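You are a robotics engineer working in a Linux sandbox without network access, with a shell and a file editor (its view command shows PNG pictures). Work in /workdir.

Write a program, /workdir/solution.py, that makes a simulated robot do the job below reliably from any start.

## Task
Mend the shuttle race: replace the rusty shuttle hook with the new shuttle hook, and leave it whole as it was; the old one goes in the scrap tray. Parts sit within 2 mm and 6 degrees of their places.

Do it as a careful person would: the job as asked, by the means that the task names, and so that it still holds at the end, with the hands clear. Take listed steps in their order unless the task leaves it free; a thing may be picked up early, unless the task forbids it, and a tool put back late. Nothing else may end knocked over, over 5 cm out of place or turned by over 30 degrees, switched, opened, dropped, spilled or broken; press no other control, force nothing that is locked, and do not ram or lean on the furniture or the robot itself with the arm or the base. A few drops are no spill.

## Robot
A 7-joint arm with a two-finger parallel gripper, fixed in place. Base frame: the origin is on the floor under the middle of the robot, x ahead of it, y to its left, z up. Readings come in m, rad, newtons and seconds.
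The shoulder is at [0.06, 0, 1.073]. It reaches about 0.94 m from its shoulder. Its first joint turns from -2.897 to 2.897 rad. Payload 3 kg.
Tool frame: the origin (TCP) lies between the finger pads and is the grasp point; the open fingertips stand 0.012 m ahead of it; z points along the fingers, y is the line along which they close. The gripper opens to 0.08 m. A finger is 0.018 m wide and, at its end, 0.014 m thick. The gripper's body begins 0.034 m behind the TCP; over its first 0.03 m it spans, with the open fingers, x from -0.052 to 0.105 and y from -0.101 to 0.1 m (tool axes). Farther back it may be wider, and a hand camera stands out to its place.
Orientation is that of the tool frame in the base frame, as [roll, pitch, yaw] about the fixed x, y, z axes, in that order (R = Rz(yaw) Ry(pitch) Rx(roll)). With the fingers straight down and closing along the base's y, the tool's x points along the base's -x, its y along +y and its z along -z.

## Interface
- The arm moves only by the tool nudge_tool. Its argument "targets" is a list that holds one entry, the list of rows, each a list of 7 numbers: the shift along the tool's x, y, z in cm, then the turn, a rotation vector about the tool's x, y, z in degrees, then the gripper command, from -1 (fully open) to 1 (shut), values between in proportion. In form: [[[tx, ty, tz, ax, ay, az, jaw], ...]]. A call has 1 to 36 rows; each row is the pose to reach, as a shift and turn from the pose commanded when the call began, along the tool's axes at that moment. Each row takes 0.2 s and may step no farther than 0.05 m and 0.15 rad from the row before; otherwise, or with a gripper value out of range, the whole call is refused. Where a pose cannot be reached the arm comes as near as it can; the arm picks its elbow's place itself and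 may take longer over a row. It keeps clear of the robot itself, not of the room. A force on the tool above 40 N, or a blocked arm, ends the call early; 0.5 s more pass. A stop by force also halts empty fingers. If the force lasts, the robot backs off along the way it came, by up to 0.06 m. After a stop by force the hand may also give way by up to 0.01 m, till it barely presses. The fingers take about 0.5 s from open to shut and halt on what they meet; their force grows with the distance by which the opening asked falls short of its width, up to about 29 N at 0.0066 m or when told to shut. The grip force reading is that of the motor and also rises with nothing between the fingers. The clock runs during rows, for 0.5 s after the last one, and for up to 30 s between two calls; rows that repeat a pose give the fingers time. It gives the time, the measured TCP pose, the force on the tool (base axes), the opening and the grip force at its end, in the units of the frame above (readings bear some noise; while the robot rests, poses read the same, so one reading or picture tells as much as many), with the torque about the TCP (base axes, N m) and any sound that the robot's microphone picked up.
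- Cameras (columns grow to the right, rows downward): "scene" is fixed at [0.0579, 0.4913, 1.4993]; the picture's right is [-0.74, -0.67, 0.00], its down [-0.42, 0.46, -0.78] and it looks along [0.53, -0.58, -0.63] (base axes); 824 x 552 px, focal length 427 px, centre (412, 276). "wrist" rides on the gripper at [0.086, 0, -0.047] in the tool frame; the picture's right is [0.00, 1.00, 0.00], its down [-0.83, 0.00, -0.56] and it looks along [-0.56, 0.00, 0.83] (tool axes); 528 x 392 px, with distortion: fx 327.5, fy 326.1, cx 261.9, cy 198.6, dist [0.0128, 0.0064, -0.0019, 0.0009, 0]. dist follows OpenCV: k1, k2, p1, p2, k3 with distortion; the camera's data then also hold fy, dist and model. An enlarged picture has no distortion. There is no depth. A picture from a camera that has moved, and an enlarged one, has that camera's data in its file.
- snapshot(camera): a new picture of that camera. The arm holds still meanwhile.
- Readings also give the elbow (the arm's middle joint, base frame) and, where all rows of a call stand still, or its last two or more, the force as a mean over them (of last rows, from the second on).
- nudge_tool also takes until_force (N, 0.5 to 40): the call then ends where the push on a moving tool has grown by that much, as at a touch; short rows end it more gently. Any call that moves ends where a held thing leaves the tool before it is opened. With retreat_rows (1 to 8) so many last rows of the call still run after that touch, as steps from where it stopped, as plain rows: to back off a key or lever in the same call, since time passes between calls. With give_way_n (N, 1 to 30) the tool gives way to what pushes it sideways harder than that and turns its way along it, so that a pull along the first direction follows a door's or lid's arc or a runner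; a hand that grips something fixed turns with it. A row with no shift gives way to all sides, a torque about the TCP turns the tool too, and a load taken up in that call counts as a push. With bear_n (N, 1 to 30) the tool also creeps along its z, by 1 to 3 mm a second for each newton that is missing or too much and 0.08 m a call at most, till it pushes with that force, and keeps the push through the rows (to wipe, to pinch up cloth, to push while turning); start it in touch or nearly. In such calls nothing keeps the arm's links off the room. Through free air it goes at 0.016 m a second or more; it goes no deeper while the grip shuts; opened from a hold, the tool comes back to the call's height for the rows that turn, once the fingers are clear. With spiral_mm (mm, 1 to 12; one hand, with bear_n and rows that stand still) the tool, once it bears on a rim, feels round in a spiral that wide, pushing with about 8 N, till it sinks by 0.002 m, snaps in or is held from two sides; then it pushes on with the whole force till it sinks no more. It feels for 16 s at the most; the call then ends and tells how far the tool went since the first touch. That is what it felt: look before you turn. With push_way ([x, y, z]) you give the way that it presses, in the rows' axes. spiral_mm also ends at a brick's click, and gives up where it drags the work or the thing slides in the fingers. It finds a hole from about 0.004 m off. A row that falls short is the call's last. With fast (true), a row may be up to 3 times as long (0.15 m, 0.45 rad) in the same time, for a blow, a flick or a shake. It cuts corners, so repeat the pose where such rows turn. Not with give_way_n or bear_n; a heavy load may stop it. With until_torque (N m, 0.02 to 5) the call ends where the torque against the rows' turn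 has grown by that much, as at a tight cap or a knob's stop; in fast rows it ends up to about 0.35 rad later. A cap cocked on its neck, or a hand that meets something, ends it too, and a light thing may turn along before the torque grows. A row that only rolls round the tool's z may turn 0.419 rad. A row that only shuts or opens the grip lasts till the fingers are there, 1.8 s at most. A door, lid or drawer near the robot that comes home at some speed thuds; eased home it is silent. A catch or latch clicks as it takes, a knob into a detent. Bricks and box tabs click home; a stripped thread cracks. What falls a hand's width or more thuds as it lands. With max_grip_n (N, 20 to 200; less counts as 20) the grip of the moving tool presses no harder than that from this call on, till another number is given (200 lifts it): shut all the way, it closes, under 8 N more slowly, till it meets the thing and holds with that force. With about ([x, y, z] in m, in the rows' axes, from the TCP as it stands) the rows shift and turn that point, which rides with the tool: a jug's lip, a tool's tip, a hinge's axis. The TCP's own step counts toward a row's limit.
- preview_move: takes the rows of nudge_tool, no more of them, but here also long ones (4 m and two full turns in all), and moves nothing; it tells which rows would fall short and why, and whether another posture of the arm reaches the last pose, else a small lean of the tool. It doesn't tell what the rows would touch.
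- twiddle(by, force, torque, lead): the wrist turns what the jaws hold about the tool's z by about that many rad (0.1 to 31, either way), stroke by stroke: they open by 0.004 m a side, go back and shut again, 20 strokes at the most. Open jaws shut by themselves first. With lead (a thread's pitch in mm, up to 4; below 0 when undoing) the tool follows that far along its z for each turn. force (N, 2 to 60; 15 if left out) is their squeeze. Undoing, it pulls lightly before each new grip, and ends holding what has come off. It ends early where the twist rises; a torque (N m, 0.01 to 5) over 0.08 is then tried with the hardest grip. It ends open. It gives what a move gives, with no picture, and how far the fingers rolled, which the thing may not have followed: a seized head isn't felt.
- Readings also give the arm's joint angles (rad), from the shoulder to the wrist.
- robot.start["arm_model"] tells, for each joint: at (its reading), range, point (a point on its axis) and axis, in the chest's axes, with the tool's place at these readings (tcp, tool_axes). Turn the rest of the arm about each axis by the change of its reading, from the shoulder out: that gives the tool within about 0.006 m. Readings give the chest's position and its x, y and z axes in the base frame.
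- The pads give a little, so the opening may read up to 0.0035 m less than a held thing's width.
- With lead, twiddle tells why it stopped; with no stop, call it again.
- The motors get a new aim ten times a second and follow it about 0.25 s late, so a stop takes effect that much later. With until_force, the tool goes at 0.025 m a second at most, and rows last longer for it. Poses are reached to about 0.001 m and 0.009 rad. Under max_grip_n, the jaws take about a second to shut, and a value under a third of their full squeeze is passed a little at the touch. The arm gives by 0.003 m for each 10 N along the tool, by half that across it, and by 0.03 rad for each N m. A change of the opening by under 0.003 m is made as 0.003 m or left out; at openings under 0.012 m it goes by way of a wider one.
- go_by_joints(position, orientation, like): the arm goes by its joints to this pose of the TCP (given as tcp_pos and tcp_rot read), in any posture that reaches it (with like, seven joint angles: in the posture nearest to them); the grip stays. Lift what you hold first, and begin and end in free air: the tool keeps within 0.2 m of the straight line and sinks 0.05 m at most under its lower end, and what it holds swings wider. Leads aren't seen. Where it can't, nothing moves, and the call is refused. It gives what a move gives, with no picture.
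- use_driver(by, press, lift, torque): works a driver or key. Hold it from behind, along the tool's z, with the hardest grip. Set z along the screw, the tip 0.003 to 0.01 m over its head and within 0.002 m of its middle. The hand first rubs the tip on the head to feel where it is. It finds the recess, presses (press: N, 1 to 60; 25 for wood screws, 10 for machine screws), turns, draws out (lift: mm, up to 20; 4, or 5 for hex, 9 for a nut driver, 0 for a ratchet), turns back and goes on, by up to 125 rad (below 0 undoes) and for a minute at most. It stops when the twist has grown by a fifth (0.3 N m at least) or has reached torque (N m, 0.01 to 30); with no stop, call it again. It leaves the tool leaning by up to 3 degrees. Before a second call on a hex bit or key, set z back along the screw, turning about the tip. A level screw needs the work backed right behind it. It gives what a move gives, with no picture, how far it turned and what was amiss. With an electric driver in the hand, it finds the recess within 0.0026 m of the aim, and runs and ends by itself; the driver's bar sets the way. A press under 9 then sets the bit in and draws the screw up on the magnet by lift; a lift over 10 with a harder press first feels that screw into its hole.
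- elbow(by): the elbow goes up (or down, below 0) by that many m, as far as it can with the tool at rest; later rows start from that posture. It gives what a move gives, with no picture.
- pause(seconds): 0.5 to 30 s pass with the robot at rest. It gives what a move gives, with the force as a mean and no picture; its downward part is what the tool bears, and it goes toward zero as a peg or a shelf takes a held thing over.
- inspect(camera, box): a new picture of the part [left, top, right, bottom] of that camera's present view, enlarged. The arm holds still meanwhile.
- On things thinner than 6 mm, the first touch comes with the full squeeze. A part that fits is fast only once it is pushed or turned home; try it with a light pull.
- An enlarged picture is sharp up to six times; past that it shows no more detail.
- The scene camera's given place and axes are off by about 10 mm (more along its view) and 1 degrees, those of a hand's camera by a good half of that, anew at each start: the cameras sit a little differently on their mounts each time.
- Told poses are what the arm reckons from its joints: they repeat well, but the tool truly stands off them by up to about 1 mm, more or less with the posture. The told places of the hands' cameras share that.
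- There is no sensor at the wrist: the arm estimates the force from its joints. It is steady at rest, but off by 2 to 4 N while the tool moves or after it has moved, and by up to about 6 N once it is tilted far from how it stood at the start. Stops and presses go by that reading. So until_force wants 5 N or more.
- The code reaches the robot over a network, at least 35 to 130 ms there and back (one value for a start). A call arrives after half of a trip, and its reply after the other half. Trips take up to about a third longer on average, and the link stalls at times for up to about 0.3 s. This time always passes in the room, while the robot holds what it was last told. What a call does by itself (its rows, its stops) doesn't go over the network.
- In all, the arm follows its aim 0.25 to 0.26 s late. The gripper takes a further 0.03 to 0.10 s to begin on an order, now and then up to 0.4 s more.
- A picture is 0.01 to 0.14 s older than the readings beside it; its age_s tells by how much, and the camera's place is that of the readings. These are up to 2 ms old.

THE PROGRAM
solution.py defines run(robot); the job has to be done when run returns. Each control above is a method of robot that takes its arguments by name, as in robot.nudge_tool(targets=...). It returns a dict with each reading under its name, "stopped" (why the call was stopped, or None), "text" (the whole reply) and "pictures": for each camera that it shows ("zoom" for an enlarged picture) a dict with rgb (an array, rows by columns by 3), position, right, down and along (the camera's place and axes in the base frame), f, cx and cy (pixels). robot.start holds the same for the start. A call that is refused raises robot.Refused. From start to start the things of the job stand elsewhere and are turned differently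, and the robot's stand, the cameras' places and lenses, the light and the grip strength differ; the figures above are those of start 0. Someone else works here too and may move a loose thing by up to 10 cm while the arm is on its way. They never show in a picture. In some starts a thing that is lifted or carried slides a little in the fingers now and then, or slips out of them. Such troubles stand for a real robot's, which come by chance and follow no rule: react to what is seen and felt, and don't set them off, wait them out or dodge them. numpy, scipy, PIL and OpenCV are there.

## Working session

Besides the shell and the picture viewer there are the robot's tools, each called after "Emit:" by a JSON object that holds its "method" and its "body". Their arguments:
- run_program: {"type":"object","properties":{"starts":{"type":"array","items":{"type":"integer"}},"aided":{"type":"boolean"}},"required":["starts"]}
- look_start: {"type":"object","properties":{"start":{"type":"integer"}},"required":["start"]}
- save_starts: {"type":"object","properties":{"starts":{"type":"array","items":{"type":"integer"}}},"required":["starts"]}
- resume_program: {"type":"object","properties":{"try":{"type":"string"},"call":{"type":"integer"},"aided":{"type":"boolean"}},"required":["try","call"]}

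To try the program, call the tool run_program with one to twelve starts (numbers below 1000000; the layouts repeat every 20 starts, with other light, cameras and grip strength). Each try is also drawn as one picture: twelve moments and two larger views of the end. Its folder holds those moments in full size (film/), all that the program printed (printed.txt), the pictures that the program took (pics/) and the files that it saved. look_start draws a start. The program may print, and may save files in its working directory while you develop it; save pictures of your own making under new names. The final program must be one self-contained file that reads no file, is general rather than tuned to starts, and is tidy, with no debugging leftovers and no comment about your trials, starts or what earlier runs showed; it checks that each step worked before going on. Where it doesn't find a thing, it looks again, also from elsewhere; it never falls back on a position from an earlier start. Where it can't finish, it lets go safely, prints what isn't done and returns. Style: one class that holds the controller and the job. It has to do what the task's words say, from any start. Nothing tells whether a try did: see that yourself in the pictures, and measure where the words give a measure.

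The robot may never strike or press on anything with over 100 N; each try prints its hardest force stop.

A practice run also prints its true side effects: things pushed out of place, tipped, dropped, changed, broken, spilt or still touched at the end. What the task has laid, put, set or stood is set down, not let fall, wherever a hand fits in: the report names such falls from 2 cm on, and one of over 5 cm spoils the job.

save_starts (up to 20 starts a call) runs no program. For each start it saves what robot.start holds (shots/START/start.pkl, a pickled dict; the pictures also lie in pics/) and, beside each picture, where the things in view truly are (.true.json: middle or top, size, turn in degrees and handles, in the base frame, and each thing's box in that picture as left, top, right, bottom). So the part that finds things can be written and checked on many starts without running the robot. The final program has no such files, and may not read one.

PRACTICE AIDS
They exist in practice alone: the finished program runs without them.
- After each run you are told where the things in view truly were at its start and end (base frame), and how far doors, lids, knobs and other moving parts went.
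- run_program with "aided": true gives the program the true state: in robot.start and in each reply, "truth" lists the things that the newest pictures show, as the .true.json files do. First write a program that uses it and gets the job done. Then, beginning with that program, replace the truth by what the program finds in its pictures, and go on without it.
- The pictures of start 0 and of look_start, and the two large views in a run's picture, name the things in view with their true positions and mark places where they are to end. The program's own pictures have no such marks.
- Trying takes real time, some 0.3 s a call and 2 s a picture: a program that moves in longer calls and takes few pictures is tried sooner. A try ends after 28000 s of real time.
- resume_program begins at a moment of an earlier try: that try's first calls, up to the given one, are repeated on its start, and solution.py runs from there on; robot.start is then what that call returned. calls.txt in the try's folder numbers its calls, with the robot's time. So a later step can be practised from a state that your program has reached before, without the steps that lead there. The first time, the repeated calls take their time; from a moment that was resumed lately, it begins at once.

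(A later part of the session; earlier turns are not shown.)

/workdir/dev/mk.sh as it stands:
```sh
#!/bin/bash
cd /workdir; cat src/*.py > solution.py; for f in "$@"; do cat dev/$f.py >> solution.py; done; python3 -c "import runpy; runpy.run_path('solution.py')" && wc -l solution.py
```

```bash
cd /workdir; cat src/f_find.py; ls dev runs | head -150
```

```text
    # Finding things

    def colour_fits(self, view, name, pose):
        """Whether a thing at this pose has its colour: a blue ring, a red tray, a brown or a bright hook."""
        patch = THINGS[name].patch
        if patch is None:
            return True
        pixels = self.pixels(view, self.to_camera(view, pose), patch[self.unhidden(view, pose, patch)])
        if not len(pixels):
            return True
        red, green, blue = np.median(self.sample(view, pixels[None])[0], axis=0) + 5
        if 'hook' in name:
            return (red > 1.25 * green) == ('rusty' in name)
        return red > 1.4 * green if name == 'tray' else blue > 1.25 * red

    def with_foot(self, view, name, pose):
        """A part's outline together with the stretch of its lower edge that faces the camera."""
        foot = PARTS[name].foot
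        eye = (inv(self.to_camera(view, pose))[:3, 3] - foot[:, :3])[:, :2]
        facing = (eye * foot[:, :2]).sum(1) > 0.4 * norm(eye, axis=1) * norm(foot[:, :2], axis=1)
        return np.vstack([PARTS[name].outline, foot[facing]])

    def block_outline(self, view, pose):
        """The block's edges but for those behind the race; with the bare race's lip, or with a ring that is fast."""
        sight = inv(self.to_camera(view, pose))[:3, 3] - BLOCK[:, :3]
        passing = BLOCK[:, :2] + sight[:, :2] * np.maximum(42 - BLOCK[:, 2:3], 0) / sight[:, 2:]
        pieces = [BLOCK[norm(passing, axis=1) > 29]]
        if 'race ring' not in self.seated:
            pieces.append(CUP)
        elif self.held or 'bobbin' in self.seated:
            pieces.append(RING + [0, 0, PARTS['race ring'].seat, 0, 0, 0])
        return np.vstack(pieces)

    def fit_thing(self, view, name, start, reaches, tipped=False):
        """A thing's pose fitted from a start, and its share of matched edge; only a tipped one may rise or lean."""
        outline = THINGS[name].outline
        if name == 'block':
            outline = self.block_outline(view, start)
        elif name in PARTS and (tipped or start[2, 3] < self.table + PLATE_TOP + 2):
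            outline = self.with_foot(view, name, start)
        spread = [3, 3, *((5, 6, 6) if tipped else (0.2, 0.05, 0.05)), 0.01 if THINGS[name].round else 5]
        pose, match = self.refine(view, outline, start, spread, reaches, self.screens())
        if tipped:
            match *= min(1.0, self.unhidden(view, pose, outline).mean() / 0.8)
        return pose, match * self.colour_fits(view, name, pose)

    def spot(self, view, name, about, radius, swing=180):
        """The best pose of a thing in the plane of about, within radius and swing of it; and its match."""
        thing = THINGS[name]
        step = 170 / norm(thing.outline[:, :2], axis=1).max() * (0.5 if radius < 40 else 1)
        count = 0 if thing.round else int(swing / step)
        turns = [level(0, 0, 0, step * k) for k in range(-count, count + 1)]
        reaches = (1.5, 0.8, 0.5, 0.3, 0.3) if radius < 40 else (3, 2, 1, 0.5)
        return self.best_fit(lambda start: self.fit_thing(view, name, start, reaches, tilt_of(about) > TIPPED),
                             [about, *self.scan(view, thing.outline, about, radius, turns)])

    def spot_tipped(self, view, name, about, radius):
        """The best pose of a part that may lean on something, within radius of about; and its match."""
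        part, marked = PARTS[name], view
        if 'ring' in name:
            blue = np.clip(view.image[..., 2:] - 1.15 * view.image[..., :2].max(-1, keepdims=True), 0, 12)
            marked = SimpleNamespace(**dict(vars(view), image=np.repeat(2 * blue, 3, -1)))
        yaws = [yaw_of(about)] if part.round else range(0, 360, 10)
        tilts = range(-60, 61, 10) if 'ring' in name else range(-30, 31, 15)
        turns = [moved(level(0, 0, 0, yaw), [0, 0, 0, *tip, 0])
                 for tip in product(tilts, tilts) if norm(tip) < 1.15 * max(tilts) for yaw in yaws]
        starts = [pose for height in (4, 16, 28, 40) for pose in self.scan(
            marked, part.outline, self.upright(about, height), radius, turns, cell=0.7)]

        def best(starts):
            return self.best_fit(lambda start: self.fit_thing(view, name, start, (3, 2, 1.5, 1, 0.6, 0.4), True),
                                 starts, np.diag([4, 4, 9, 10, 10, 0])[:5], rounds=3)

        first = best(starts)
        return max(first, best([self.look_alike(view, first[0], np.median(part.outline[:, 2]))]),
                   key=lambda fit: fit[1])

    def spot_fallen(self, view, name, about, radius):
        """Fits of a part that may lean on something or lie upside down: each a pose, its match and the part's shape."""
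        upright, *upturned = [name] if name in self.seated else faces(name)
        return [(*self.spot_tipped(view, upright, about, radius), upright),
                *((*self.spot(view, face, self.upright(about, 0), radius), face) for face in upturned)]

    def look_alike(self, view, pose, height):
        """The pose, tipped the other way from the line of sight, in which a flat face at a height looks the same."""
        face = pose @ level(0, 0, height)
        sight = inv(self.to_camera(view, face))[:3, 3]
        flip = np.eye(4)
        flip[:3, :3] = (np.eye(3) - 2 * np.outer(sight, sight) / (sight @ sight)) * [1, 1, -1]
        return face @ flip @ level(0, 0, -height)

    def screens(self):
        """The box, in tool axes, that the held part hides."""
        if not self.held:
            return []
        part = PARTS[self.held]
        points = carried(self.grip, np.vstack([part.outline, part.foot]))
        return [(points.min(0), points.max(0))]

    def lying(self, name):
        """The name of a part's shape as it was last seen to lie."""
        return next(face for face in faces(name) if face in self.at)

    def note(self, name, pose):
        """Note a thing's pose, and by its name which way up it lies."""
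        self.at = {**{other: self.at[other] for other in self.at if other not in faces(name)}, name: pose}

    def set_block(self, pose):
        """Note a new pose of the block; the seated parts go with it."""
        for name in self.seated:
            self.at[name] = pose @ inv(self.at['block']) @ self.at[name]
        self.at['block'] = pose

    def upright(self, pose, height):
        return level(*pose[:2, 3], self.table + height, yaw_of(pose))

    def measure_block(self, view):
        pose, match = self.spot(view, 'block', self.upright(self.at['block'], 0), 20, 15)
        if match < 0.45:
            raise RuntimeError('the race block is not where it was')
        self.set_block(pose)

    def above_race(self, name):
        offset = (inv(self.at['block']) @ self.at[name])[:3, 3]
        return norm(offset[:2]) < 15 and offset[2] > PLATE_TOP and tilt_of(self.at[name]) < TIPPED

    def lies_clear(self, name):
        """Whether no other loose part lies on a part, under it or against it."""
        edges = {other: carried(self.at[other], PARTS[other].outline)[:, :2] for other in PARTS if other in self.at}
        return all(norm(edges[name][:, None] - edges[other], axis=-1).min() > 3
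                   for other in edges if other not in (name, *self.seated))

    def place_of(self, name):
        """Where a part was last seen to rest: 'race', 'tray' or 'mat', else None."""
        pose = self.at[name]
        offset = inv(self.at['block'] @ level(0, 0, PARTS[name].seat)) @ pose
        square = not PARTS[name].rolls and (PARTS[name].round or abs(yaw_of(offset)) < 3.5)
        if norm(offset[:2, 3]) < 1.5 and abs(offset[2, 3]) < 1.9 and tilt_of(offset) < 2.5 and square:
            return 'race'
        if (abs((inv(self.at['tray']) @ pose)[:3, 3]) < (32, 27, 12)).all():
            return 'tray'
        flat = abs(pose[2, 3] - self.table) < 2.5 and tilt_of(pose) < TIPPED
        return 'mat' if flat and self.lies_clear(name) else None

    def measure(self, name):
        """Look at a part from where the hand is and bring its pose up to date; gives the name of its shape."""
        on_race = self.above_race(name)
        view = self.look(self.at['block'] @ level(0, 0, 38) if on_race else self.at[name], 42 if on_race else 45)
        if on_race:
            self.measure_block(view)
        pose, match = self.spot(view, name, self.at[name], 20)
        fits = [(pose, match, name)]
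        if match < 0.62 or tilt_of(pose) > TIPPED or PARTS[name].rolls:
            fits += self.spot_fallen(view, name, self.at[name], 20)
        sure = [fit for fit in fits if fit[1] > (0.65 if tilt_of(fit[0]) > TIPPED else 0.5)]
        if not sure:
            raise RuntimeError(f'the {name} is not where it was')
        pose, _, face = max(sure, key=lambda fit: fit[1] + 0.05 * (fit is fits[0]))
        self.note(face, pose)
        self.lost = None
        return face

    def measure_hold(self, view, lifted=True):
        """Bring the held part's pose in the hand up to date, as it may slide or tip. Tells whether it was made out."""
        part = PARTS[self.held]
        outline = self.with_foot(view, self.held, view.tool @ self.grip) if lifted else part.outline
        turn = 0.01 if part.round else 2

        def fit(slide, tip, spread):
            start = view.tool @ moved(np.eye(4), [0, 0, slide, 0, tip, 0]) @ self.grip
            pose, match = self.refine(view, outline, start, spread, axes=view.tool)
            return pose, match - 0.01 * abs(slide) - 0.003 * abs(tip)

        pose, match = max((fit(slide, 0, [0.3, 0.4, 0.6, 0.03, 0.7 if lifted else 0.1, turn])
                           for slide in (0, -1, 1, -2, 2)), key=lambda result: result[1])
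        if lifted and match < 0.55:
            pose, match = max([(pose, match + 0.05)] + [
                fit(slide, tip, [0.7, 0.5, 1.5, 0.3, 4, 2 * turn])
                for slide in (-2, 0, 2, 4, 6) for tip in (-12, -5, 0, 5, 12)], key=lambda result: result[1])
        if match > 0.35:
            self.grip = inv(view.tool) @ pose
        return match > 0.35

    # Getting to know the bench

    def mat_in(self, picture):
        """The middle of the green mat in a picture from any camera, or None."""
        axis = np.arange(-1000, 1000, 4.0)
        grid = np.stack([*np.meshgrid(axis, axis), np.full((len(axis), len(axis)), self.table)], -1)
        view = self.view_of(picture)
        to_camera = inv(view.tool @ MOUNT)
        pixels = self.pixels(view, to_camera, grid)
        green = self.is_green(self.sample(view, pixels)) & self.inside(view, pixels)
        green &= norm(grid - SHOULDER, axis=-1) > 350
        green = cv2.morphologyEx(green.astype('u1'), cv2.MORPH_OPEN, np.ones((4, 4), 'u1'))
        count, labels, stats, _ = cv2.connectedComponentsWithStats(green)
        if count < 2 or stats[1:, 4].max() * 16 < 15000:
            return None
        return cv2.minAreaRect(grid[labels == 1 + stats[1:, 4].argmax()][:, :2].astype('f4'))[0]

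    def overlook(self, middle, ahead, aside=0.0):
        """A tool pose high on the near side of a point, with the camera looking outward over it."""
        above = level(*middle, self.table + 312, self.bearing(level(*middle, 0)))
        ahead = min(ahead, 730 - norm(np.subtract(middle, SHOULDER[:2])))
        return above @ level(ahead, aside, 0, 180) @ FINGERS_DOWN

    def find_mat(self):
        """Find the mat in the scene picture, or else by sweeping the hand's camera round."""
        if not self.move(self.at_height(self.tool, max(self.tool[2, 3], self.table + 312))):
            raise RuntimeError('the hand met something on its way')
        middle, bearing = self.mat_in(self.robot.start['pictures']['scene']), self.bearing(self.tool)
        for turn in (0, 35, 70, 105, -35, -70):
            if middle is None:
                self.move(self.overlook(SHOULDER[:2] + polar(650, bearing + turn, 0)[:2], -200))
                middle = (self.mat_in(self.robot.snapshot(camera='scene')['pictures']['scene'])
                          or self.mat_in(self.robot.inspect(camera='wrist', box=[0, 0, 528, 392])['pictures']['zoom']))
        if middle is None:
            raise RuntimeError('the mat was not found')
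        self.mat = level(*middle, self.table)

    def overview(self):
        """A wide view of the mat, each time from another place."""
        self.travel(self.overlook(self.mat[:2, 3], *next(self.viewpoints)))
        return self.look()

    def side_view(self, pose, side):
        """A near view round a pose, with the camera to one side of it; 180 is the side of the shoulder."""
        bearing, reach = self.bearing(pose), min(norm(pose[:2, 3] - SHOULDER[:2]), 780)
        self.travel(level(*SHOULDER[:2], self.table + 120, bearing) @ level(reach, 0, 0, side) @ FINGERS_DOWN)
        return self.look(self.upright(pose, 20), 80)

    def find_fingers(self):
        """Place the camera on the hand by the look of the finger pads; gives the view that was used."""
        self.fingers(13)
        view = self.look(self.tool @ level(9, 0, 3), 26)
        outline, options = self.pad_outline(view.opening), []
        strips = [mirrored(line((view.opening / 2 + y, 5, 0), (view.opening / 2 + y, 8, 0))) for y in (6, 11.5)]
        for depth in range(-15, 16, 5):
            for pose in self.scan(view, outline, view.tool @ PAD_FACE @ level(0, 0, depth), 30, count=2):
                start = self.to_camera(view, pose)
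                shift, (match,) = self.align(lambda d: [(view, moved(start, [*d, 0, 0, 0]), outline)],
                                             [5, 5, 5], (1.5, 1, 0.6, 0.4, 0.3))
                face = moved(start, [*shift, 0, 0, 0])
                pad, steel = (self.sample(view, self.pixels(view, face, strip)[None]).mean(-1) for strip in strips)
                options.append((match * (steel > 1.5 * (pad + 5)).all(), face))
        match, face = max(options, key=lambda option: option[0])
        if match < 0.25:
            raise RuntimeError('the finger pads were not made out')
        self.lens = face @ inv(PAD_FACE)
        self.fingers(80)
        return view

    def calibrate(self, pad_views, race_views, reaches):
        """Fit the camera's mount and focal length, and the block's pose, to views of the pads and the whole race.

        Each view of the race starts from its own best fit; the shifts between the views are then fitted away.
        """
        lens, block = self.lens, self.at['block']
        race = np.vstack([BLOCK] + [PARTS[name].outline + [0, 0, PARTS[name].seat, 0, 0, 0]
                                    for name in ('race ring', 'bobbin case')])
        shown = [race[self.unhidden(view, block, race)] for view in race_views]
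        shifts = []
        for view in race_views:
            own, _ = self.best_fit(lambda start: self.refine(view, race, start, [3, 3, 1, 0.02, 0.02, 0.02]),
                                   [self.spot(view, 'block', block, 10, 0)[0]])
            shifts += list((own - block)[:3, 3])

        def changed(d):
            return (np.diag([1 + d[6] / 100, 1 + d[6] / 100, 1, 1]) @ moved(np.eye(4), d[:6]) @ lens,
                    moved(block, [*d[7:10], 0, 0, d[10]]))

        def sights(d):
            new_lens, new_block = changed(d)
            return ([(view, new_lens @ PAD_FACE, self.pad_outline(view.opening + d[11] * (view.opening < 70)))
                     for view in pad_views]
                    + [(view, new_lens @ inv(view.tool) @ level(*shift) @ new_block, outline)
                       for view, outline, shift in zip(race_views, shown, d[12:].reshape(-1, 3))])

        spread = [3, 3, 3, 1, 1, 1, 0.1, 5, 5, 5, 2, 0.3] + [0.2] * len(shifts)
        change, matches = self.align(sights, spread, reaches, np.array([0] * 12 + shifts))
        if min(matches[len(pad_views):]) < 0.4 or abs(change[12:]).max() > 1.5:
            raise RuntimeError('the views of the race do not agree')
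        self.lens, block = changed(change)
        self.set_block(block)
        self.table = block[2, 3]

    def find_race(self, view):
        """Find the whole race: the ring gives its place and the horn of the case its turn."""
        options = []
        for rise in (0, -15, 15):
            ring, ring_match = self.spot(view, 'race ring', self.upright(self.mat, 34 + rise), 220)
            case, _ = self.spot(view, 'bobbin case', ring @ level(0, 0, 4), 10)
            block, match = self.spot(view, 'block', case @ level(0, 0, -38), 10, 8)
            options.append(((match + ring_match) / 2 - abs(rise) / 300, block))
        match, block = max(options, key=lambda option: option[0])
        if match < 0.4:
            raise RuntimeError('the race was not found')
        self.at = {'block': block, **{name: block @ level(0, 0, PARTS[name].seat) for name in self.seated}}

    def map_mat(self, views):
        """Chart the mat, and the tall things round it."""
        green, self.mat = 0, self.upright(self.mat, 0)
        for view in views:
            image, shown, _ = self.flat(view, self.mat, 260, 2)
            green = green | (self.is_green(image) & shown)
        green = cv2.morphologyEx(green.astype('u1'), cv2.MORPH_OPEN, np.ones((5, 5), 'u1'))
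        _, labels, stats, _ = cv2.connectedComponentsWithStats(green)
        sizes = stats[:, 4] * (np.arange(len(stats)) > 0)
        outline = cv2.convexHull(np.argwhere((sizes > sizes.max() / 5)[labels])[:, ::-1].astype('i4'))
        self.free = cv2.fillConvexPoly(np.zeros_like(green), outline, 1)
        tall = self.tall_things(views, self.table)
        cells = (carried(inv(self.mat), tall)[:, :2] + 260) / 2
        self.tall = tall[[cv2.pointPolygonTest(outline, cell.tolist(), False) < 0 for cell in cells]]

    def over_support(self, pose):
        return any((abs((inv(self.at[name]) @ pose)[:2, 3]) < THINGS[name].outline[:, :2].max(0)).all()
                   for name in ('tray', 'block'))

    def search(self, view, name):
        """The best pose in a wide view for a thing on the mat, in the tray or on the block, and its match."""
        yaw = yaw_of(self.at.get(name, self.mat))
        options = [self.spot(view, name, level(*self.mat[:2, 3], self.table, yaw), 240,
                             {'block': 85, 'tray': 90}.get(name, 180))]
        if name in PARTS:
            options = [] if self.over_support(options[0][0]) else options
            for support, height, radius in (('tray', TRAY_FLOOR, 40), ('block', PLATE_TOP, 55),
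                                            ('block', PARTS[name].seat, 10), ('block', PARTS[name].rim, 15)):
                options.append(self.spot(view, name, level(*self.at[support][:2, 3], self.table + height, yaw), radius))
        return max(options, key=lambda fit: fit[1])

    def find_loose(self, views, name, patience=len(VIEWPOINTS)):
        """Search the views for a thing, and add views till it is found.

        Once the patience, a count of views, has run out, a part is also looked for as it may lie after a fall.
        """
        fits = []
        for index in range(len(VIEWPOINTS)):
            if index == len(views):
                views.append(self.overview())
            fits += [(*self.search(views[index], face), face) for face in (faces(name) if index >= patience else [name])]
            if index >= patience:
                near = self.side_view(self.lost, 90 + 90 * (index % 4))
                fits += [(pose, match - 0.05, face) for pose, match, face in self.spot_fallen(near, name, self.lost, 70)]
            pose, match, face = max(fits, key=lambda fit: fit[1])
            if index and match > (0.5 if name == 'block' else 0.62):
                return self.set_block(pose) if name == 'block' else self.note(face, pose)
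        raise RuntimeError(f'the {name} was not found')

    def survey(self):
        """Find the bench and the things on it, and calibrate the hand's camera."""
        self.lens, self.table = inv(MOUNT), BENCH_HEIGHT
        if self.behind_mast() or tilt_of(self.tool) > 5:
            self.pass_mast()
        self.find_mat()
        self.travel(self.overlook(self.mat[:2, 3], *VIEWPOINTS[0]))
        narrow = self.find_fingers()
        views = [self.overview() for _ in range(5)]
        self.find_race(views[0])
        self.calibrate([narrow, views[0]], views[:4], (3, 2, 1.5, 1, 0.6, 0.4, 0.3))
        self.map_mat(views)
        for name in ('tray', 'new hook'):
            self.find_loose(views, name)
        above = self.over(self.plan_grasp('bobbin case', 'mat'))
        inward = np.array(polar(1, self.bearing(above) + 180, 0))
        close = []
        for shift in (90 * inward + [0, 0, 110], 45 * inward, 22 * above[:3, 0] - [0, 0, 22], np.zeros(3)):
            self.travel(level(*shift) @ above)
            close.append(self.look(self.at['block'] @ level(0, 0, 38), 48))
        self.measure_block(close[-1])
        self.calibrate([narrow, views[0]], close, (0.6, 0.4, 0.3, 0.3))
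dev:
a.png
b.png
c1.py
c2.py
cal17.pkl
cal17b.pkl
cal5002.pkl
drop.py
e0.py
e1.py
e10.py
e11.py
e12.py
e13.py
e14.py
e15.py
e16.py
e2.py
e3.py
e4.py
e5.py
e6.py
e7.py
e8.py
e9.py
ed.py
ex.py
g1.py
g2.py
g3.py
g4.py
g5.py
g6.py
g7.py
g8.py
g9.py
geo.py
lib0.py
m.png
m1.py
m2.py
m3.py
m4.py
m5.py
mk.sh
mont.py
ov.py
ov0.jpg
ov1.jpg
ov2.jpg
ov3.jpg
ov4.jpg
par3.pkl
par7.pkl
q.py
res.py
show.py
src_039
src_045
src_056
src_059
src_060
sum.py
t1.py
t10.py
t11.py
t12.py
t13.py
t14.py
t15.py
t16.py
t17.py
t2.py
t20.py
t21.py
t22.py
t23.py
t24.py
t25.py
t3.py
t4.py
t5.py
t6.py
t7.py
t8.py
t9.py
tail.py
u1.py
u2.py
u3.py
vt.py
win.py

runs:
002_start1
003_start9
004_start11
005_start11
006_start11
007_start11
008_start5
009_start11
010_start2
011_start11
012_start11
013_start9
014_start0
015_start5
016_start5
017_start0
017_start1
017_start2
017_start3
017_start4
017_start5
017_start6
017_start7
017_start8
017_start9
018_start11
019_start11
020_start11
021_start11
022_start11
023_start11
024_start11
025_start11
026_start11
027_start11
028_start11
029_start11
030_start1
030_start3
030_start4
030_start5
030_start6
030_start7
031_start1
032_start0
032_start15
032_start2
032_start4
032_start6
032_start8
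033_start29
033_start30
033_start32
033_start33
033_start34
```

```bash
cd /workdir; cat dev/e16.py; echo ------; cat dev/res.py; echo ------; cat dev/tail.py; echo ------; cat dev/drop.py; echo -----; cat dev/u3.py; echo ----; cat dev/ed.py; echo ---; cat dev/sum.py; ls runs | tail -30
```

```text
def run(robot):
    s = resumed(robot, '063_start231/state.pkl')
    s.at['new hook'] = level(137, 782, s.table); s.at['race ring'] = level(240, 496, s.table); s.at['bobbin case'] = level(205, 698, s.table)
    fingers = s.fingers
    def spy_fingers(opening, **k):
        fingers(opening, **k)
        if s.watch:
            v = s.look(s.tool @ level(0, 0, 5), 50); s.log('   STATE', s.true(v, s.watch))
    s.fingers = spy_fingers; s.watch = None
    for name in ('bobbin case', 'race ring', 'new hook'):
        try:
            s.failed_turns = []
            face, grasp = s.approach(s.lying(name), 'race'); _print(face)
            s.pick(face, grasp); s.watch = name; s.turn_over(); s.watch = None
            face, grasp = s.approach(s.lying(name), 'mat'); _print('->', face, s.place_of(face))
        except Exception:
            s.log(traceback.format_exc()); _print(traceback.format_exc()[-400:]); s.watch = None
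            if s.held: break
    pickle.dump({k: getattr(s, k) for k in ('lens', 'table', 'at', 'seated', 'mat', 'free', 'tall', 'bias')}, open('state.pkl', 'wb'))
    pickle.dump(dict(meta=s.meta, mat=s.mat, free=s.free, tall=s.tall, lens=s.lens, table=s.table), open('meta.pkl', 'wb'))
------


def resumed(robot, state):
    spy = Spy(robot); s = Dev.__new__(Dev); s.meta = []; s.log = spy.log
    ShuttleRace.__init__(s, spy)
    for k, v in pickle.load(open('/workdir/runs/' + state, 'rb')).items(): setattr(s, k, v)
    spy.start = dict(robot.start); spy.start['pictures'] = {'wrist': dict(f=327.5, cx=261.9, cy=198.6)}
    s.jaw = 1 - s.opening / 40
    def say(*a, **k):
        if 'file' in k: return _print(*a, **k)
        spy.log('PRINT', *a); _print(*a)
    globals()['print'] = say
    return s
------


import pickle, traceback, time as _time
np.set_printoptions(precision=2, suppress=True, linewidth=200)
def _xyz(T): return '[%.1f %.1f %.1f y%.1f t%.1f]' % (*T[:3, 3], yaw_of(T), tilt_of(T))
TRUE = {'new hook': 'new shuttle hook', 'rusty hook': 'rusty shuttle hook', 'block': 'race block', 'tray': 'scrap tray', 'bobbin': 'green bobbin'}
class Spy:
    def __init__(s, robot):
        s.r = robot; s.start = robot.start; s.Refused = robot.Refused; s.n = 0; s.truth = {}; s.last = robot.start; s.f = open('log.txt', 'w'); s.t = 0
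    def log(s, *a): print('%3d %5.1f' % (s.n, s.t), *a, file=s.f, flush=True)
    def __getattr__(s, k):
        fn = getattr(s.r, k)
        def call(**kw):
            s.n += 1; r = fn(**kw); s.last = r; s.t = r.get('time', s.t)
            t = r.get('truth')
            if t:
                if isinstance(t, dict): t = t.get('things') or sum([(v['things'] if isinstance(v, dict) else v) for v in t.values()], [])
                s.truth = {x['name']: x for x in t}
            if k == 'nudge_tool':
                rows = kw['targets'][0]
                s.log('   nudge', len(rows), np.array(rows[-1]) * [10, 10, 10, 1, 1, 1, 1], 'feel' if 'until_force' in kw else 'SPIRAL' if 'spiral_mm' in kw else '', '->', 1000 * np.array(r['tcp_pos']), 'F', r['force'], 'w', round(1000 * r['gripper_width'], 1), (r['stopped'] or '')[:70], r.get('heard') or '')
            return r
        return call
class Dev(ShuttleRace):
    def __init__(s, robot):
        s.meta = []; ShuttleRace.__init__(s, robot); s.log = robot.log
    def look(s, pose=None, half=50.0):
        v = ShuttleRace.look(s, pose, half); v.n = s.robot.n; v.truth = s.robot.truth
        v.rec = dict(n=v.n, opening=v.opening, truth=v.truth, lens=s.lens, table=s.table, held=s.held, grip=s.grip, at=dict(s.at), seated=list(s.seated), fits=[]); s.meta.append(v.rec)
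        s.log('  look', _xyz(s.tool)); return v
    def true(s, v, name):
        name = name.removeprefix('upturned '); t = v.truth.get(TRUE.get(name, name))
        if not t: return ''
        c = 1000 * np.array(t['centre']); T = level(c[0], c[1], 1000 * t['foot_top_z'][0], t['yaw']) @ level(0, -4.2 if 'hook' in name else -12.3 if 'case' in name else 0, 0)
        return 'TRUE ' + _xyz(T)[:-5] + 't%s]' % t['tilt']
    def spot(s, v, name, about, radius, swing=180):
        p, m = ShuttleRace.spot(s, v, name, about, radius, swing); v.rec['fits'].append((name, p, m))
        rel = 'rel ' + _xyz(inv(s.at['block']) @ p) if 'block' in s.at and norm((p - s.at['block'])[:2, 3]) < 20 else ''
        s.log(' spot', v.n, name, radius, _xyz(p), 'm %.2f' % m, rel, s.true(v, name)); return p, m
    def spot_tipped(s, v, name, about, radius):
        p, m = ShuttleRace.spot_tipped(s, v, name, about, radius); v.rec['fits'].append((name, p, m))
        s.log(' tipped', v.n, name, radius, _xyz(p), 'm %.2f' % m, s.true(v, name)); return p, m
    def refine(s, *a, **k):
        r = ShuttleRace.refine(s, *a, **k); s.recent = getattr(s, 'recent', [])[-40:] + [r]; return r
    def measure_hold(s, v, lifted=True):
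        g = s.grip; s.recent = []
        try: return ShuttleRace.measure_hold(s, v, lifted)
        finally:
            m = max([r[1] for r in s.recent] or [0]); wide = len(s.recent) > 5; v.rec['fits'].append((s.held, v.tool @ s.grip, m))
            s.log(' hold', v.n, 'WIDE %.2f' % max(r[1] for r in s.recent[:5]) if wide else '', s.held, 'grip', s.grip[:3, 3], 'change', (s.grip - g)[:3, 3], Rotation.from_matrix(s.grip[:3, :3] @ g[:3, :3].T).as_rotvec(degrees=True), 'm %.2f' % m, _xyz(v.tool @ s.grip), s.true(v, s.held))
    def calibrate(s, a, b, c):
        ShuttleRace.calibrate(s, a, b, c); k = norm(s.lens[0, :3]); c = inv(np.diag([1 / k, 1 / k, 1, 1]) @ s.lens)
        s.log(' CAL', (c - MOUNT)[:3, 3], Rotation.from_matrix(MOUNT[:3, :3].T @ c[:3, :3]).as_rotvec(degrees=True), 'f %.2f' % (100 * k - 100), _xyz(s.at['block']), s.true(b[-1], 'block'))
    def lower(s, depth, step=1.5):
        r = ShuttleRace.lower(s, depth, step)
        if s.held: s.log(' lower', s.held, r, 'rel', _xyz(inv(s.seat(s.held)) @ s.tool @ s.grip))
        return r
    def pick(s, name, grasp):
        s.log('PICK', name, _xyz(grasp), 'turn %.0f' % wrap(yaw_of(grasp) - yaw_of(s.at[name]) + 90), 'room %.1f reach %.1f' % (s.clearance(grasp, s.obstacles(name, s.above_race(name)), PARTS[name].gape), s.reach_margin(grasp)))
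        return ShuttleRace.pick(s, name, grasp)
    def set_down(s, pose, *a):
        t = pose @ inv(s.grip); s.log('SET', s.held, _xyz(pose), 'room %.1f reach %.1f' % (s.clearance(t, s.obstacles(s.held), PARTS[s.held].gape), s.reach_margin(t)))
        return ShuttleRace.set_down(s, pose, *a)
    def shift_block(s, pose):
        s.log('SLIDE', _xyz(s.at['block']), '->', _xyz(pose)); return ShuttleRace.shift_block(s, pose)
    def turn_over(s):
        s.log('TURN', s.held); ShuttleRace.turn_over(s)
    def recover(s, name):
        s.log('RECOVER', name); return ShuttleRace.recover(s, name)
    def bring(s, name, place):
        s.log('BRING', name, place); ShuttleRace.bring(s, name, place)
        pickle.dump({k: getattr(s, k) for k in ('lens', 'table', 'at', 'seated', 'mat', 'free', 'tall', 'bias')}, open('state%d.pkl' % s.robot.n, 'wb'))
_print = print
def run(robot):
    spy = Spy(robot); s = Dev(spy); t0 = _time.time()
    def say(*a, **k):
        if 'file' in k: return _print(*a, **k)
        spy.log('PRINT', *a); _print(*a)
    globals()['print'] = say
    try: s.mend()
    except Exception: spy.log(traceback.format_exc()); _print(traceback.format_exc()[-600:])
    pickle.dump(dict(meta=s.meta, mat=s.mat, free=s.free, tall=s.tall, lens=s.lens, table=s.table), open('meta.pkl', 'wb'))
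    _print('calls', spy.n, 'pics', len(s.meta), 'robot s', round(spy.t), 'real s', round(_time.time() - t0))
------


def drops(robot, state, todo):
    s = resumed(robot, state)
    for name, on, dx, dy in todo:
        try:
            s.log('DROPTEST', name, on, dx, dy); s.failed_turns = []
            try:
                s.pick(name, s.approach(name, 'mat'))
                p = s.at[on] @ level(dx, dy, 0)
                s.travel(level(*p[:2, 3], s.table + CARRY_HEIGHT, yaw_of(s.tool @ s.grip)) @ inv(s.grip))
                s.at[name] = s.tool @ s.grip; s.held = None
            except RuntimeError as e:
                s.log('PRINT real', e)
                if s.held: s.at[name] = s.tool @ s.grip; s.held = None
            s.fingers(80); s.robot.pause(seconds=1.0)
            v = s.look(); s.log('DROPPED', name, on, dx, dy, s.true(v, name))
            try: s.recover(name)
            except RuntimeError as e: s.log('PRINT recover failed', e); raise
            s.bring(name, 'mat'); s.log('DROPOK')
        except RuntimeError as e:
            s.log('DROPFAIL', e)
            todo[:] = [t if t[0] != name else ('skip', 0, 0, 0) for t in todo]
            if s.held: break
        except KeyError: pass
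        except Exception: s.log(traceback.format_exc()); _print(traceback.format_exc()[-600:]); break
    pickle.dump(dict(meta=s.meta, mat=s.mat, free=s.free, tall=s.tall, lens=s.lens, table=s.table), open('meta.pkl', 'wb'))
-----
import sys; sys.path.insert(0,'/workdir/dev')
from vt import *
from multiprocessing import Pool
def job(run):
    fs=sorted(glob.glob(run+'/state*.pkl'),key=lambda f:int(f.split('state')[-1][:-4])); out=[run.split('/')[-1]]
    if len(fs)<8: return ''
    for name,k in (('new hook',3),('race ring',4),('bobbin case',6)):
        s=new(); vars(s).update(pickle.load(open(fs[k],'rb'))); s.held=None; s.opening=40
        up='upturned '+name; s.note(up,s.at[name]); part=PARTS[up]; t=time.time(); res=[]
        for turn in (part.turns[0],):
            s.held=up; s.grip=inv(s.grip_on(part,turn-90,0))
            try:
                p=s.plan_parking(up,s.free.copy()); pts=s.obstacles(up)
                res.append('%s h%.0f'%([round(s.fitness(p@h,up,pts)) for h in part.rolls],wrap(yaw_of(p)-90-s.bearing(p))))
            except RuntimeError: res.append('NONE')
        out.append('%s %s %.0fs'%(name[-4:],' '.join(res),time.time()-t))
    return ' | '.join(out)
with Pool(2) as p:
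    for r in p.imap(job,sorted(glob.glob(W+'runs/056*')+glob.glob(W+'runs/061*')+glob.glob(W+'runs/046*'))): print(r)
----
def sub(f, a, b):
    f = '/workdir/' + {'A': 'src/a_head.py', 'B': 'src/b_shapes.py', 'C': 'src/c_vision.py', 'D': 'src/d_map.py', 'E': 'src/e_arm.py', 'F': 'src/f_find.py', 'G': 'src/g_job.py', 'T': 'dev/tail.py'}[f]
    s = open(f).read(); assert s.count(a) == 1, (f, a, s.count(a)); open(f, 'w').write(s.replace(a, b))
def between(f, a, b, new):
    f = '/workdir/' + {'A': 'src/a_head.py', 'B': 'src/b_shapes.py', 'C': 'src/c_vision.py', 'D': 'src/d_map.py', 'E': 'src/e_arm.py', 'F': 'src/f_find.py', 'G': 'src/g_job.py', 'T': 'dev/tail.py'}[f]
    s = open(f).read(); assert s.count(a) == 1, (f, a, s.count(a)); i = s.index(a); j = s.index(b, i + 1) if b else len(s); open(f, 'w').write(s[:i] + new + s[j:])
A, B, C, D, E, F, G, T = 'ABCDEFGT'
---
import sys,glob,re
for run in sorted(sum([glob.glob('/workdir/runs/'+a) for a in sys.argv[1:]],[])):
    out=[]; 
    for l in open(run+'/log.txt'):
        n=l.split()[0]
        if 'BRING' in l: out.append('\n  '+n+' '+l.split('BRING')[1].strip().replace('bobbin case','case').replace('race ring','ring')+':')
        elif 'PICK' in l: out.append('P'+re.search(r'turn (-?\d+)',l).group(1))
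        elif ' SET ' in l: out.append('S')
        elif 'WIDE' in l: out.append('W%s(%s)'%(n,re.search(r'change \[(.*?)\]',l).group(1).replace('  ',' ').strip()))
        elif ' lower ' in l:
            v=[float(x) for x in re.search(r'rel \[(\S+) (\S+) (\S+)',l).groups()]
            if abs(v[0])+abs(v[1])<15: out.append('L(%.1f,%.1f,%.1f)'%tuple(v))
        elif 'PRINT' in l and 'new hook is in' not in l: out.append('!'+n+l.split('PRINT')[1].strip().replace('Setback:',''))
        elif 'nudge' in l:
            for w in ('SPIRAL','pop','snap','thud','click','held thing','above 40','blocked'):
                if w in l: out.append(w+('' if w in('pop','snap') else '@'+n))
    print(run.split('/')[-1],' '.join(out))
057_start5004
057_start5005
057_start5006
057_start5007
057_start5008
057_start5009
057_start5010
057_start5011
058_start231
059_start231
060_start5012
060_start5013
060_start5014
060_start5015
060_start5016
060_start5017
060_start5018
060_start5019
060_start5020
060_start5021
060_start5022
060_start5023
061_start5014
061_start5016
061_start5018
061_start5019
061_start5021
062_start231
063_start231
064_start231
```

```bash
cd /workdir; sed -e "s/for name in ('bobbin case', 'race ring', 'new hook')/for name in ('race ring', 'new hook')/" dev/e16.py > dev/e17.py; dev/mk.sh tail res e17; grep -v nudge runs/064_start231/log.txt | tail -30
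```

```text
1468 solution.py
 40 468.5   look [229.1 623.8 793.4 y-176.7 t43.8]
 40 468.5    STATE TRUE [227.9 624.1 777.0 y-81.0 t0]
 42 469.9   look [229.1 623.8 793.4 y-176.7 t43.8]
 42 469.9    STATE TRUE [227.9 624.1 777.0 y-81.0 t0]
 45 474.5   look [222.7 623.9 862.3 y-164.9 t0.3]
 45 474.5  spot 45 bobbin case 20 [228.1 623.6 776.7 y-81.2 t0.0] m 0.76  TRUE [227.9 624.1 777.0 y-81.0 t0]
 47 479.6   look [239.5 495.4 861.8 y-60.1 t0.3]
 47 479.6  spot 47 race ring 20 [240.1 494.7 777.5 y0.0 t0.0] m 0.45  TRUE [240.0 496.0 777.0 y26.0 t180]
 47 479.6  tipped 47 race ring 20 [236.5 501.1 775.8 y18.4 t69.2] m 0.51 TRUE [240.0 496.0 777.0 y26.0 t180]
 47 479.6  spot 47 upturned race ring 20 [240.2 494.5 776.9 y-0.0 t0.0] m 0.71  TRUE [240.0 496.0 777.0 y26.0 t180]
 47 479.6 PICK upturned race ring [240.2 494.5 790.4 y-60.0 t0.0] turn 30 room 15.0 reach 154.0
 52 487.4   look [240.2 493.6 790.1 y-60.2 t0.3]
 52 487.4  hold 52  upturned race ring grip [-0.93 -0.   12.98] change [-0.13 -0.   -0.19] [0.   0.04 0.  ] m 0.68 [239.8 494.3 777.1 y-0.0 t0.0] TRUE [240.0 495.0 777.0 y26.0 t180]
 54 491.9 TURN upturned race ring
 54 491.9 Traceback (most recent call last):
  File "solution.py", line 1462, in run
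    s.pick(face, grasp); s.watch = name; s.turn_over(); s.watch = None
                                         ~~~~~~~~~~~^^
  File "solution.py", line 1417, in turn_over
    s.log('TURN', s.held); ShuttleRace.turn_over(s)
                           ~~~~~~~~~~~~~~~~~~~~~^^^
  File "solution.py", line 1163, in turn_over
    self.park()
    ~~~~~~~~~^^
  File "solution.py", line 1147, in park
    pose = self.plan_parking(name, free.copy())
  File "solution.py", line 674, in plan_parking
    raise RuntimeError(f'there is no room on the mat for the {name}')
RuntimeError: there is no room on the mat for the upturned race ring
```

Emit:
{"method": "resume_program", "body": {"try": "063_start231", "call": 223, "aided": true}}

```text
start 231: the program ran to its end; ended at 526 s after 78 calls; force stops 0; side effects: none; picture: runs/065_start231/film.png
truly, at the start (base frame, m): race block middle [0.118, 0.701, 0.804], turned 93.0 degrees; new shuttle hook middle [0.253, 0.655, 0.784], turned -87.0 degrees; race ring middle [0.118, 0.701, 0.816], turned 93.0 degrees; bobbin case middle [0.106, 0.7, 0.823], turned 93.0 degrees; rusty shuttle hook middle [0.114, 0.7, 0.82], turned 93.0 degrees; race scrap top [0.151, 0.547, 0.781], turned -31.0 degrees; scrap tray middle [0.151, 0.547, 0.787], turned -31.0 degrees
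truly, at the end (base frame, m): race block middle [0.118, 0.701, 0.804], turned 93.0 degrees; new shuttle hook middle [0.26, 0.564, 0.784], turned 67.0 degrees; race ring middle [0.224, 0.625, 0.782], turned -111.0 degrees; bobbin case middle [0.216, 0.695, 0.784], turned 72.0 degrees; rusty shuttle hook middle [0.147, 0.545, 0.788], turned 93.0 degrees; race scrap top [0.151, 0.547, 0.781], turned -31.0 degrees; scrap tray middle [0.151, 0.547, 0.787], turned -31.0 degrees
upturned race ring
-> race ring mat
upturned new hook
-> new hook mat
```

```bash
cd /workdir; cut -c1-210 runs/065_start231/log.txt | grep -v '  look'
```

```text
  1 373.5    nudge 11 [ 132.63 -161.15  225.8     0.05    0.14  -39.12   -0.99]  -> [240.5 495.5 863.6] F [-0.9, 1.1, 0.5] w 79.5  
  2 373.5  spot 2 race ring 20 [240.1 494.1 777.1 y0.0 t0.0] m 0.44  TRUE [240.0 496.0 777.0 y26.0 t180]
  2 373.5  tipped 2 race ring 20 [236.4 500.5 775.5 y19.0 t69.5] m 0.50 TRUE [240.0 496.0 777.0 y26.0 t180]
  2 373.5  spot 2 upturned race ring 20 [240.3 493.8 776.6 y0.0 t0.0] m 0.67  TRUE [240.0 496.0 777.0 y26.0 t180]
  2 373.5 PICK upturned race ring [240.3 493.8 790.1 y-60.0 t0.0] turn 30 room 15.0 reach 153.9
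  3 376.6    nudge 2 [ 0.    0.    0.    0.    0.    0.   -0.85]  -> [240.4 495.6 863. ] F [-0.6, 0.8, 0.0] w 73.5  
  4 378.0    nudge 4 [ 0.86  0.56 56.72  0.03  0.02  0.01 -0.85]  -> [240.5 494.7 806.7] F [0.2, 0.4, 1.2] w 73.5  
  5 379.6    nudge 5 [ 0.03  0.21 16.42  0.03  0.02  0.01 -0.85] feel -> [241.3 494.4 790. ] F [-0.4, -0.9, 1.3] w 73.5  
  6 381.2    nudge 2 [0. 0. 0. 0. 0. 0. 1.]  -> [241.2 494.3 789.9] F [-0.7, -0.7, 1.3] w 57.3  
  7 381.2  hold 7  upturned race ring grip [-1.08 -0.05 12.52] change [-0.34 -0.05 -0.63] [0.   0.07 0.  ] m 0.65 [240.3 494.2 777.3 y0.0 t0.1] TRUE [240.0 496.0 777.0 y26.0 t180]
  8 383.2    nudge 6 [ 0.01 -0.   -8.5   0.    0.    0.    1.  ]  -> [240.5 494.5 798.8] F [0.2, 1.0, -2.5] w 57.0  
  9 385.6    nudge 9 [  0.     0.02 -52.46   0.     0.     0.     1.  ]  -> [240.7 493.9 851.1] F [-0.7, 0.7, -1.2] w 57.0  
  9 385.6 TURN upturned race ring
 10 390.0    nudge 1 [ 0.    0.   -0.16  0.   -0.    0.    1.  ]  -> [240.7 494.  851. ] F [-0.7, 0.8, -1.3] w 57.0  
 11 393.6    nudge 15 [-122.53  -48.28   -0.56    0.04   -0.01   86.69    1.  ]  -> [220.9 624.1 851.5] F [0.0, -0.3, 0.0] w 57.0  
 12 393.6  hold 12  upturned race ring grip [-1.05 -0.05 12.5 ] change [ 0.03 -0.01 -0.02] [ 0.    0.13 -0.  ] m 0.72 [221.1 624.5 839.1 y-86.6 t0.2] TRUE [222.0 625.0 839.0 y-61.0 t180]
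 12 393.6 SET upturned race ring [222.0 624.0 776.9 y-86.7 t0.0] room 6.5 reach 71.8
 13 394.8    nudge 2 [-0.34 -0.88 27.26  0.05  0.15  0.13  1.  ]  -> [222.1 623.8 824.6] F [-1.2, -0.4, 0.5] w 57.0  
 14 396.9    nudge 7 [ 0.53  0.87 31.13 -0.31 -0.03 -0.34  1.  ] feel -> [221.2 624.4 793. ] F [0.3, 1.1, 1.2] w 57.0  
 15 398.1    nudge 3 [ 0.01 -0.01  4.04  0.    0.    0.    1.  ] feel -> [221.3 624.3 789.6] F [-0.4, 0.2, 2.7] w 57.0  
 15 398.1  lower upturned race ring True rel [-80.3 -98.9 -33.9 y-179.8 t0.2]
 16 399.3    nudge 2 [ 0.    0.    0.    0.    0.    0.   -0.85]  -> [221.3 624.3 789.6] F [-0.3, 0.6, 2.0] w 74.0  
 17 399.3    STATE TRUE [222.0 625.0 777.0 y-61.0 t180]
 18 401.6    nudge 8 [ -0.37   0.03 -71.99   0.     0.    -0.    -0.85]  -> [221.5 624.2 861. ] F [-0.7, -0.2, -1.4] w 74.0  
 19 403.7    nudge 7 [  3.34   2.66  -2.69   6.47 -23.32  29.52  -0.85]  -> [217.9 625.  864. ] F [-0.3, -0.6, -1.6] w 74.0  
 20 405.1    nudge 4 [23.48 -0.59 50.76  0.08  0.12 -0.28 -0.85]  -> [216.4 624.4 807.9] F [-0.9, -0.1, 0.6] w 74.0  
 21 406.5    nudge 4 [ 5.67  0.13 14.8   0.09  0.06  0.4  -0.85] feel -> [216.8 624.6 792.2] F [-0.7, -0.3, -0.5] w 74.0  
 22 408.2    nudge 2 [0. 0. 0. 0. 0. 0. 1.]  -> [216.9 624.6 792.2] F [1.1, 0.3, -0.2] w 57.0  
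 23 408.2    STATE TRUE [222.0 625.0 777.0 y-61.0 t180]
 24 410.1    nudge 6 [ -6.    -0.05 -13.75   0.     0.     0.     1.  ]  -> [217.2 624.4 807. ] F [0.3, -0.2, -2.0] w 57.0  
 25 413.7    nudge 15 [-21.32   0.09 -11.33  -0.04  87.49  -0.15   1.  ]  -> [232.4 625.2 826. ] F [-0.9, 1.7, -0.3] w 57.0  
 26 416.9    nudge 13 [-17.02   0.07   8.45   0.     0.     0.     1.  ] feel -> [232.4 625.4 812. ] F [-1.0, 1.0, 2.0] w 57.0 stopped in row 13: the force on the tool changed by as much as was ask 
 27 418.2    nudge 2 [ 0.    0.    0.    0.    0.    0.   -0.54]  -> [232.4 625.3 812. ] F [-0.9, 1.0, 1.1] w 62.0  
 28 418.2    STATE TRUE [223.0 625.0 767.0 y-87.0 t90]
 29 422.3    nudge 17 [  4.38   0.02   9.26  -0.24 -97.49  -0.37  -0.54] feel -> [221.9 624.7 811.6] F [0.3, -0.4, -1.6] w 62.0  
 30 423.5    nudge 2 [0. 0. 0. 0. 0. 0. 1.]  -> [221.6 625.1 811.9] F [0.5, -0.6, -1.5] w 57.0  
 31 423.5    STATE TRUE [224.0 625.0 767.0 y-87.0 t90]
 32 425.5    nudge 6 [ -8.33   0.   -12.48   0.     0.     0.     1.  ]  -> [221.7 624.9 826.4] F [0.7, -0.2, -2.8] w 57.0  
 33 428.7    nudge 13 [ 5.97 -0.22 20.64  0.08 77.69  0.04  1.  ]  -> [228.2 625.1 807.1] F [-1.3, 1.4, 0.0] w 57.0  
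 34 431.8    nudge 13 [-13.14  -0.05  13.72   0.     0.     0.     1.  ] feel -> [227.8 625.2 791.9] F [-1.9, 1.3, 2.8] w 57.0 stopped in row 12: the force on the tool changed by as much as was ask 
 35 433.0    nudge 2 [ 0.    0.    0.    0.    0.    0.   -0.54]  -> [228.1 625.2 791.9] F [-1.9, 0.3, 0.6] w 62.0  
 36 433.0    STATE TRUE [224.0 625.0 777.0 y-111.0 t0]
 37 434.4    nudge 2 [ 0.    0.    0.    0.    0.    0.   -0.85]  -> [228.  625.2 791.9] F [-2.0, 0.5, 0.5] w 74.0  
 38 434.4    STATE TRUE [224.0 625.0 777.0 y-111.0 t0]
 39 436.7    nudge 8 [ 49.41  -0.04 -51.33  -0.    -0.     0.    -0.85]  -> [228.  624.8 863.2] F [-1.1, 1.2, -0.5] w 74.0  
 40 440.8    nudge 17 [  3.23   0.26   5.06  34.34 -34.43 -84.96  -0.85]  -> [222.  625.3 862.1] F [0.3, 0.0, 0.3] w 74.0  
 41 440.8  spot 41 race ring 20 [224.2 623.7 776.5 y-86.5 t0.0] m 0.85  TRUE [224.0 625.0 777.0 y-111.0 t0]
 42 448.8    nudge 6 [-162.61   74.92   -1.     -0.25   -0.08    3.57   -0.85] feel -> [137.7 782.5 862.8] F [0.6, 0.4, -1.0] w 74.0  
 43 448.8  spot 43 new hook 20 [137.2 784.0 776.9 y-171.8 t0.0] m 0.29  TRUE [135.8 777.8 766.0 y-3.0 t153]
 43 448.8  tipped 43 new hook 20 [137.2 783.6 788.2 y-169.1 t45.1] m 0.55 TRUE [135.8 777.8 766.0 y-3.0 t153]
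 43 448.8  spot 43 upturned new hook 20 [137.2 780.9 777.2 y175.5 t0.0] m 0.65  TRUE [135.8 777.8 766.0 y-3.0 t153]
 43 448.8 PICK upturned new hook [137.2 780.9 796.2 y-94.5 t0.0] turn -180 room 12.3 reach 19.6
 44 455.8    nudge 2 [ 0.   0.   0.   0.   0.   0.  -0.4]  -> [137.8 782.4 862.7] F [0.6, 0.3, -0.9] w 56.0  
 45 457.2    nudge 4 [ 0.97  0.45 50.46 -0.03  0.    4.36 -0.4 ]  -> [137.2 781.7 812.2] F [-0.7, 0.3, 1.6] w 56.0  
 46 458.6    nudge 4 [ 0.31 -0.22 15.95  0.09  0.23  0.01 -0.4 ] feel -> [136.7 781.9 796.2] F [-0.1, 0.9, 1.6] w 56.0  
 47 460.2    nudge 2 [0. 0. 0. 0. 0. 0. 1.]  -> [136.9 781.5 796.2] F [-1.7, 1.1, 0.3] w 40.8  
 48 460.2  hold 48  upturned new hook grip [ 0.02 -0.24 18.43] change [ 0.18 -0.24 -0.59] [ 0.   -0.01 -0.06] m 0.57 [136.7 780.7 777.8 y175.5 t0.0] TRUE [135.8 777.8 767.0 y-3.0 t153]
 49 462.2    nudge 6 [ 0.05  0.   -8.5   0.    0.    0.    1.  ]  -> [136.8 781.7 804.3] F [-0.7, 0.2, -2.5] w 40.5  
 50 464.6    nudge 9 [  0.26   0.08 -52.81   0.     0.     0.     1.  ]  -> [137.3 781.7 857.1] F [-0.3, 0.3, -1.2] w 40.5  
 50 464.6 TURN upturned new hook
 51 473.0    nudge 1 [ 0.    0.   -0.01  0.   -0.    0.    1.  ] feel -> [137.2 781.7 857. ] F [-0.1, 0.1, -1.1] w 40.5  
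 52 483.2    nudge 12 [ 204.13 -125.17    0.47    0.43    0.11  -67.81    1.  ] feel -> [246.2 567.7 856.6] F [-1.4, 1.7, -1.0] w 40.5  
 53 483.2  hold 53  upturned new hook grip [ 0.01 -0.22 18.38] change [-0.01  0.02 -0.04] [ 0.   -0.18 -0.05] m 0.80 [246.4 567.1 838.2 y-116.9 t0.1] TRUE [249.8 565.2 827.0 y65.0 t153]
 53 483.2 SET upturned new hook [246.0 568.0 776.9 y-116.7 t0.0] room 6.7 reach 122.2
 54 484.4    nudge 2 [-1.01 -0.58 26.34 -0.05  0.12 -0.23  1.  ]  -> [245.1 569.1 830.2] F [0.3, 1.4, 1.0] w 40.5  
 55 486.4    nudge 7 [ 0.88  0.22 30.91 -0.11  0.24  0.3   1.  ] feel -> [246.3 568.5 799.7] F [-1.0, 0.8, 0.0] w 40.5  
 56 488.1    nudge 4 [-0.02 -0.    4.91  0.    0.    0.    1.  ] feel -> [246.2 568.6 795.3] F [-0.9, 0.2, 2.2] w 40.5 stopped in row 4: the force on the tool changed by as much as was aske 
 56 488.1  lower upturned new hook False rel [-137.7 -119.9 -36.0 y150.2 t0.3]
 57 489.3    nudge 2 [ 0.   0.   0.   0.   0.   0.  -0.4]  -> [246.2 568.6 795.3] F [-0.9, -0.2, 0.9] w 55.5  
 58 489.3    STATE TRUE [249.8 566.2 766.0 y65.0 t153]
 59 491.5    nudge 7 [  0.41  -0.04 -66.77  -0.    -0.     0.    -0.4 ]  -> [246.  568.2 862.3] F [-0.2, 0.9, -1.6] w 55.5  
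 60 496.9    nudge 24 [ -2.3   -0.58  -2.41  24.13   8.89 137.22  -0.4 ]  -> [244.4 570.2 865. ] F [0.3, 0.0, -1.1] w 55.5  
 61 499.1    nudge 7 [ 0.56  0.07 -0.6   1.89 -5.12 40.37 -0.4 ]  -> [243.3 570.  864.5] F [-0.3, -0.6, -0.7] w 55.5  
 62 500.6    nudge 4 [22.3   0.29 46.5   0.19 -0.1   0.2  -0.4 ]  -> [243.9 570.4 813.2] F [-0.5, 0.4, -0.3] w 55.5  
 63 502.2    nudge 5 [ 7.21 -0.26 14.59  0.06 -0.1   0.2  -0.4 ] feel -> [243.5 570.1 797.3] F [1.3, -0.2, 0.3] w 55.5  
 64 503.8    nudge 2 [0. 0. 0. 0. 0. 0. 1.]  -> [243.5 570.1 797.2] F [1.0, -0.3, 0.3] w 41.0  
 65 503.8    STATE TRUE [249.8 566.2 767.0 y65.0 t153]
 66 505.8    nudge 6 [ -6.57  -0.04 -13.48   0.     0.     0.     1.  ]  -> [243.6 569.2 811.6] F [-0.2, -0.9, -3.3] w 41.0  
 67 509.2    nudge 14 [-12.76   0.9    0.27  -0.12  81.9   -0.33   1.  ]  -> [254.5 566.1 817.7] F [-1.8, 0.9, 0.4] w 41.0  
 68 512.5    nudge 13 [-15.72  -0.04  10.68   0.     0.     0.     1.  ] feel -> [255.  565.1 800. ] F [-1.6, -0.3, 3.9] w 41.0  
 69 514.1    nudge 2 [ 0.    0.    0.    0.    0.    0.   -0.15]  -> [255.  565.1 800. ] F [-1.2, 1.1, 0.3] w 46.0  
 70 514.1    STATE TRUE [263.9 562.4 777.0 y67.0 t0]
 71 518.0    nudge 15 [  7.62  -0.81   6.12  -0.01 -84.64   0.32  -0.15] feel -> [245.6 568.8 801.2] F [0.2, 0.6, -1.7] w 46.0  
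 72 520.4    nudge 2 [0. 0. 0. 0. 0. 0. 1.]  -> [245.8 568.7 801.1] F [0.3, 0.6, -1.7] w 0.0  
 73 520.4    STATE TRUE [263.9 562.4 777.0 y67.0 t0]
 74 522.0    nudge 2 [ 0.   0.   0.   0.   0.   0.  -0.4]  -> [245.8 568.7 801.1] F [0.5, 0.7, -1.8] w 55.8  
 75 522.0    STATE TRUE [263.9 562.4 777.0 y67.0 t0]
 76 524.1    nudge 7 [-33.17  -0.02 -60.68  -0.     0.    -0.    -0.4 ]  -> [245.7 568.9 870.4] F [0.0, 0.1, -3.2] w 55.8  
 77 525.8    nudge 5 [ 3.47  0.16  7.86 -0.04 28.59 -0.28 -0.4 ]  -> [245.9 569.3 862.1] F [0.1, 0.1, -0.6] w 55.8  
 78 525.8  spot 78 new hook 20 [263.7 562.1 777.3 y66.7 t0.0] m 0.72  TRUE [263.9 562.4 777.0 y67.0 t0]
```

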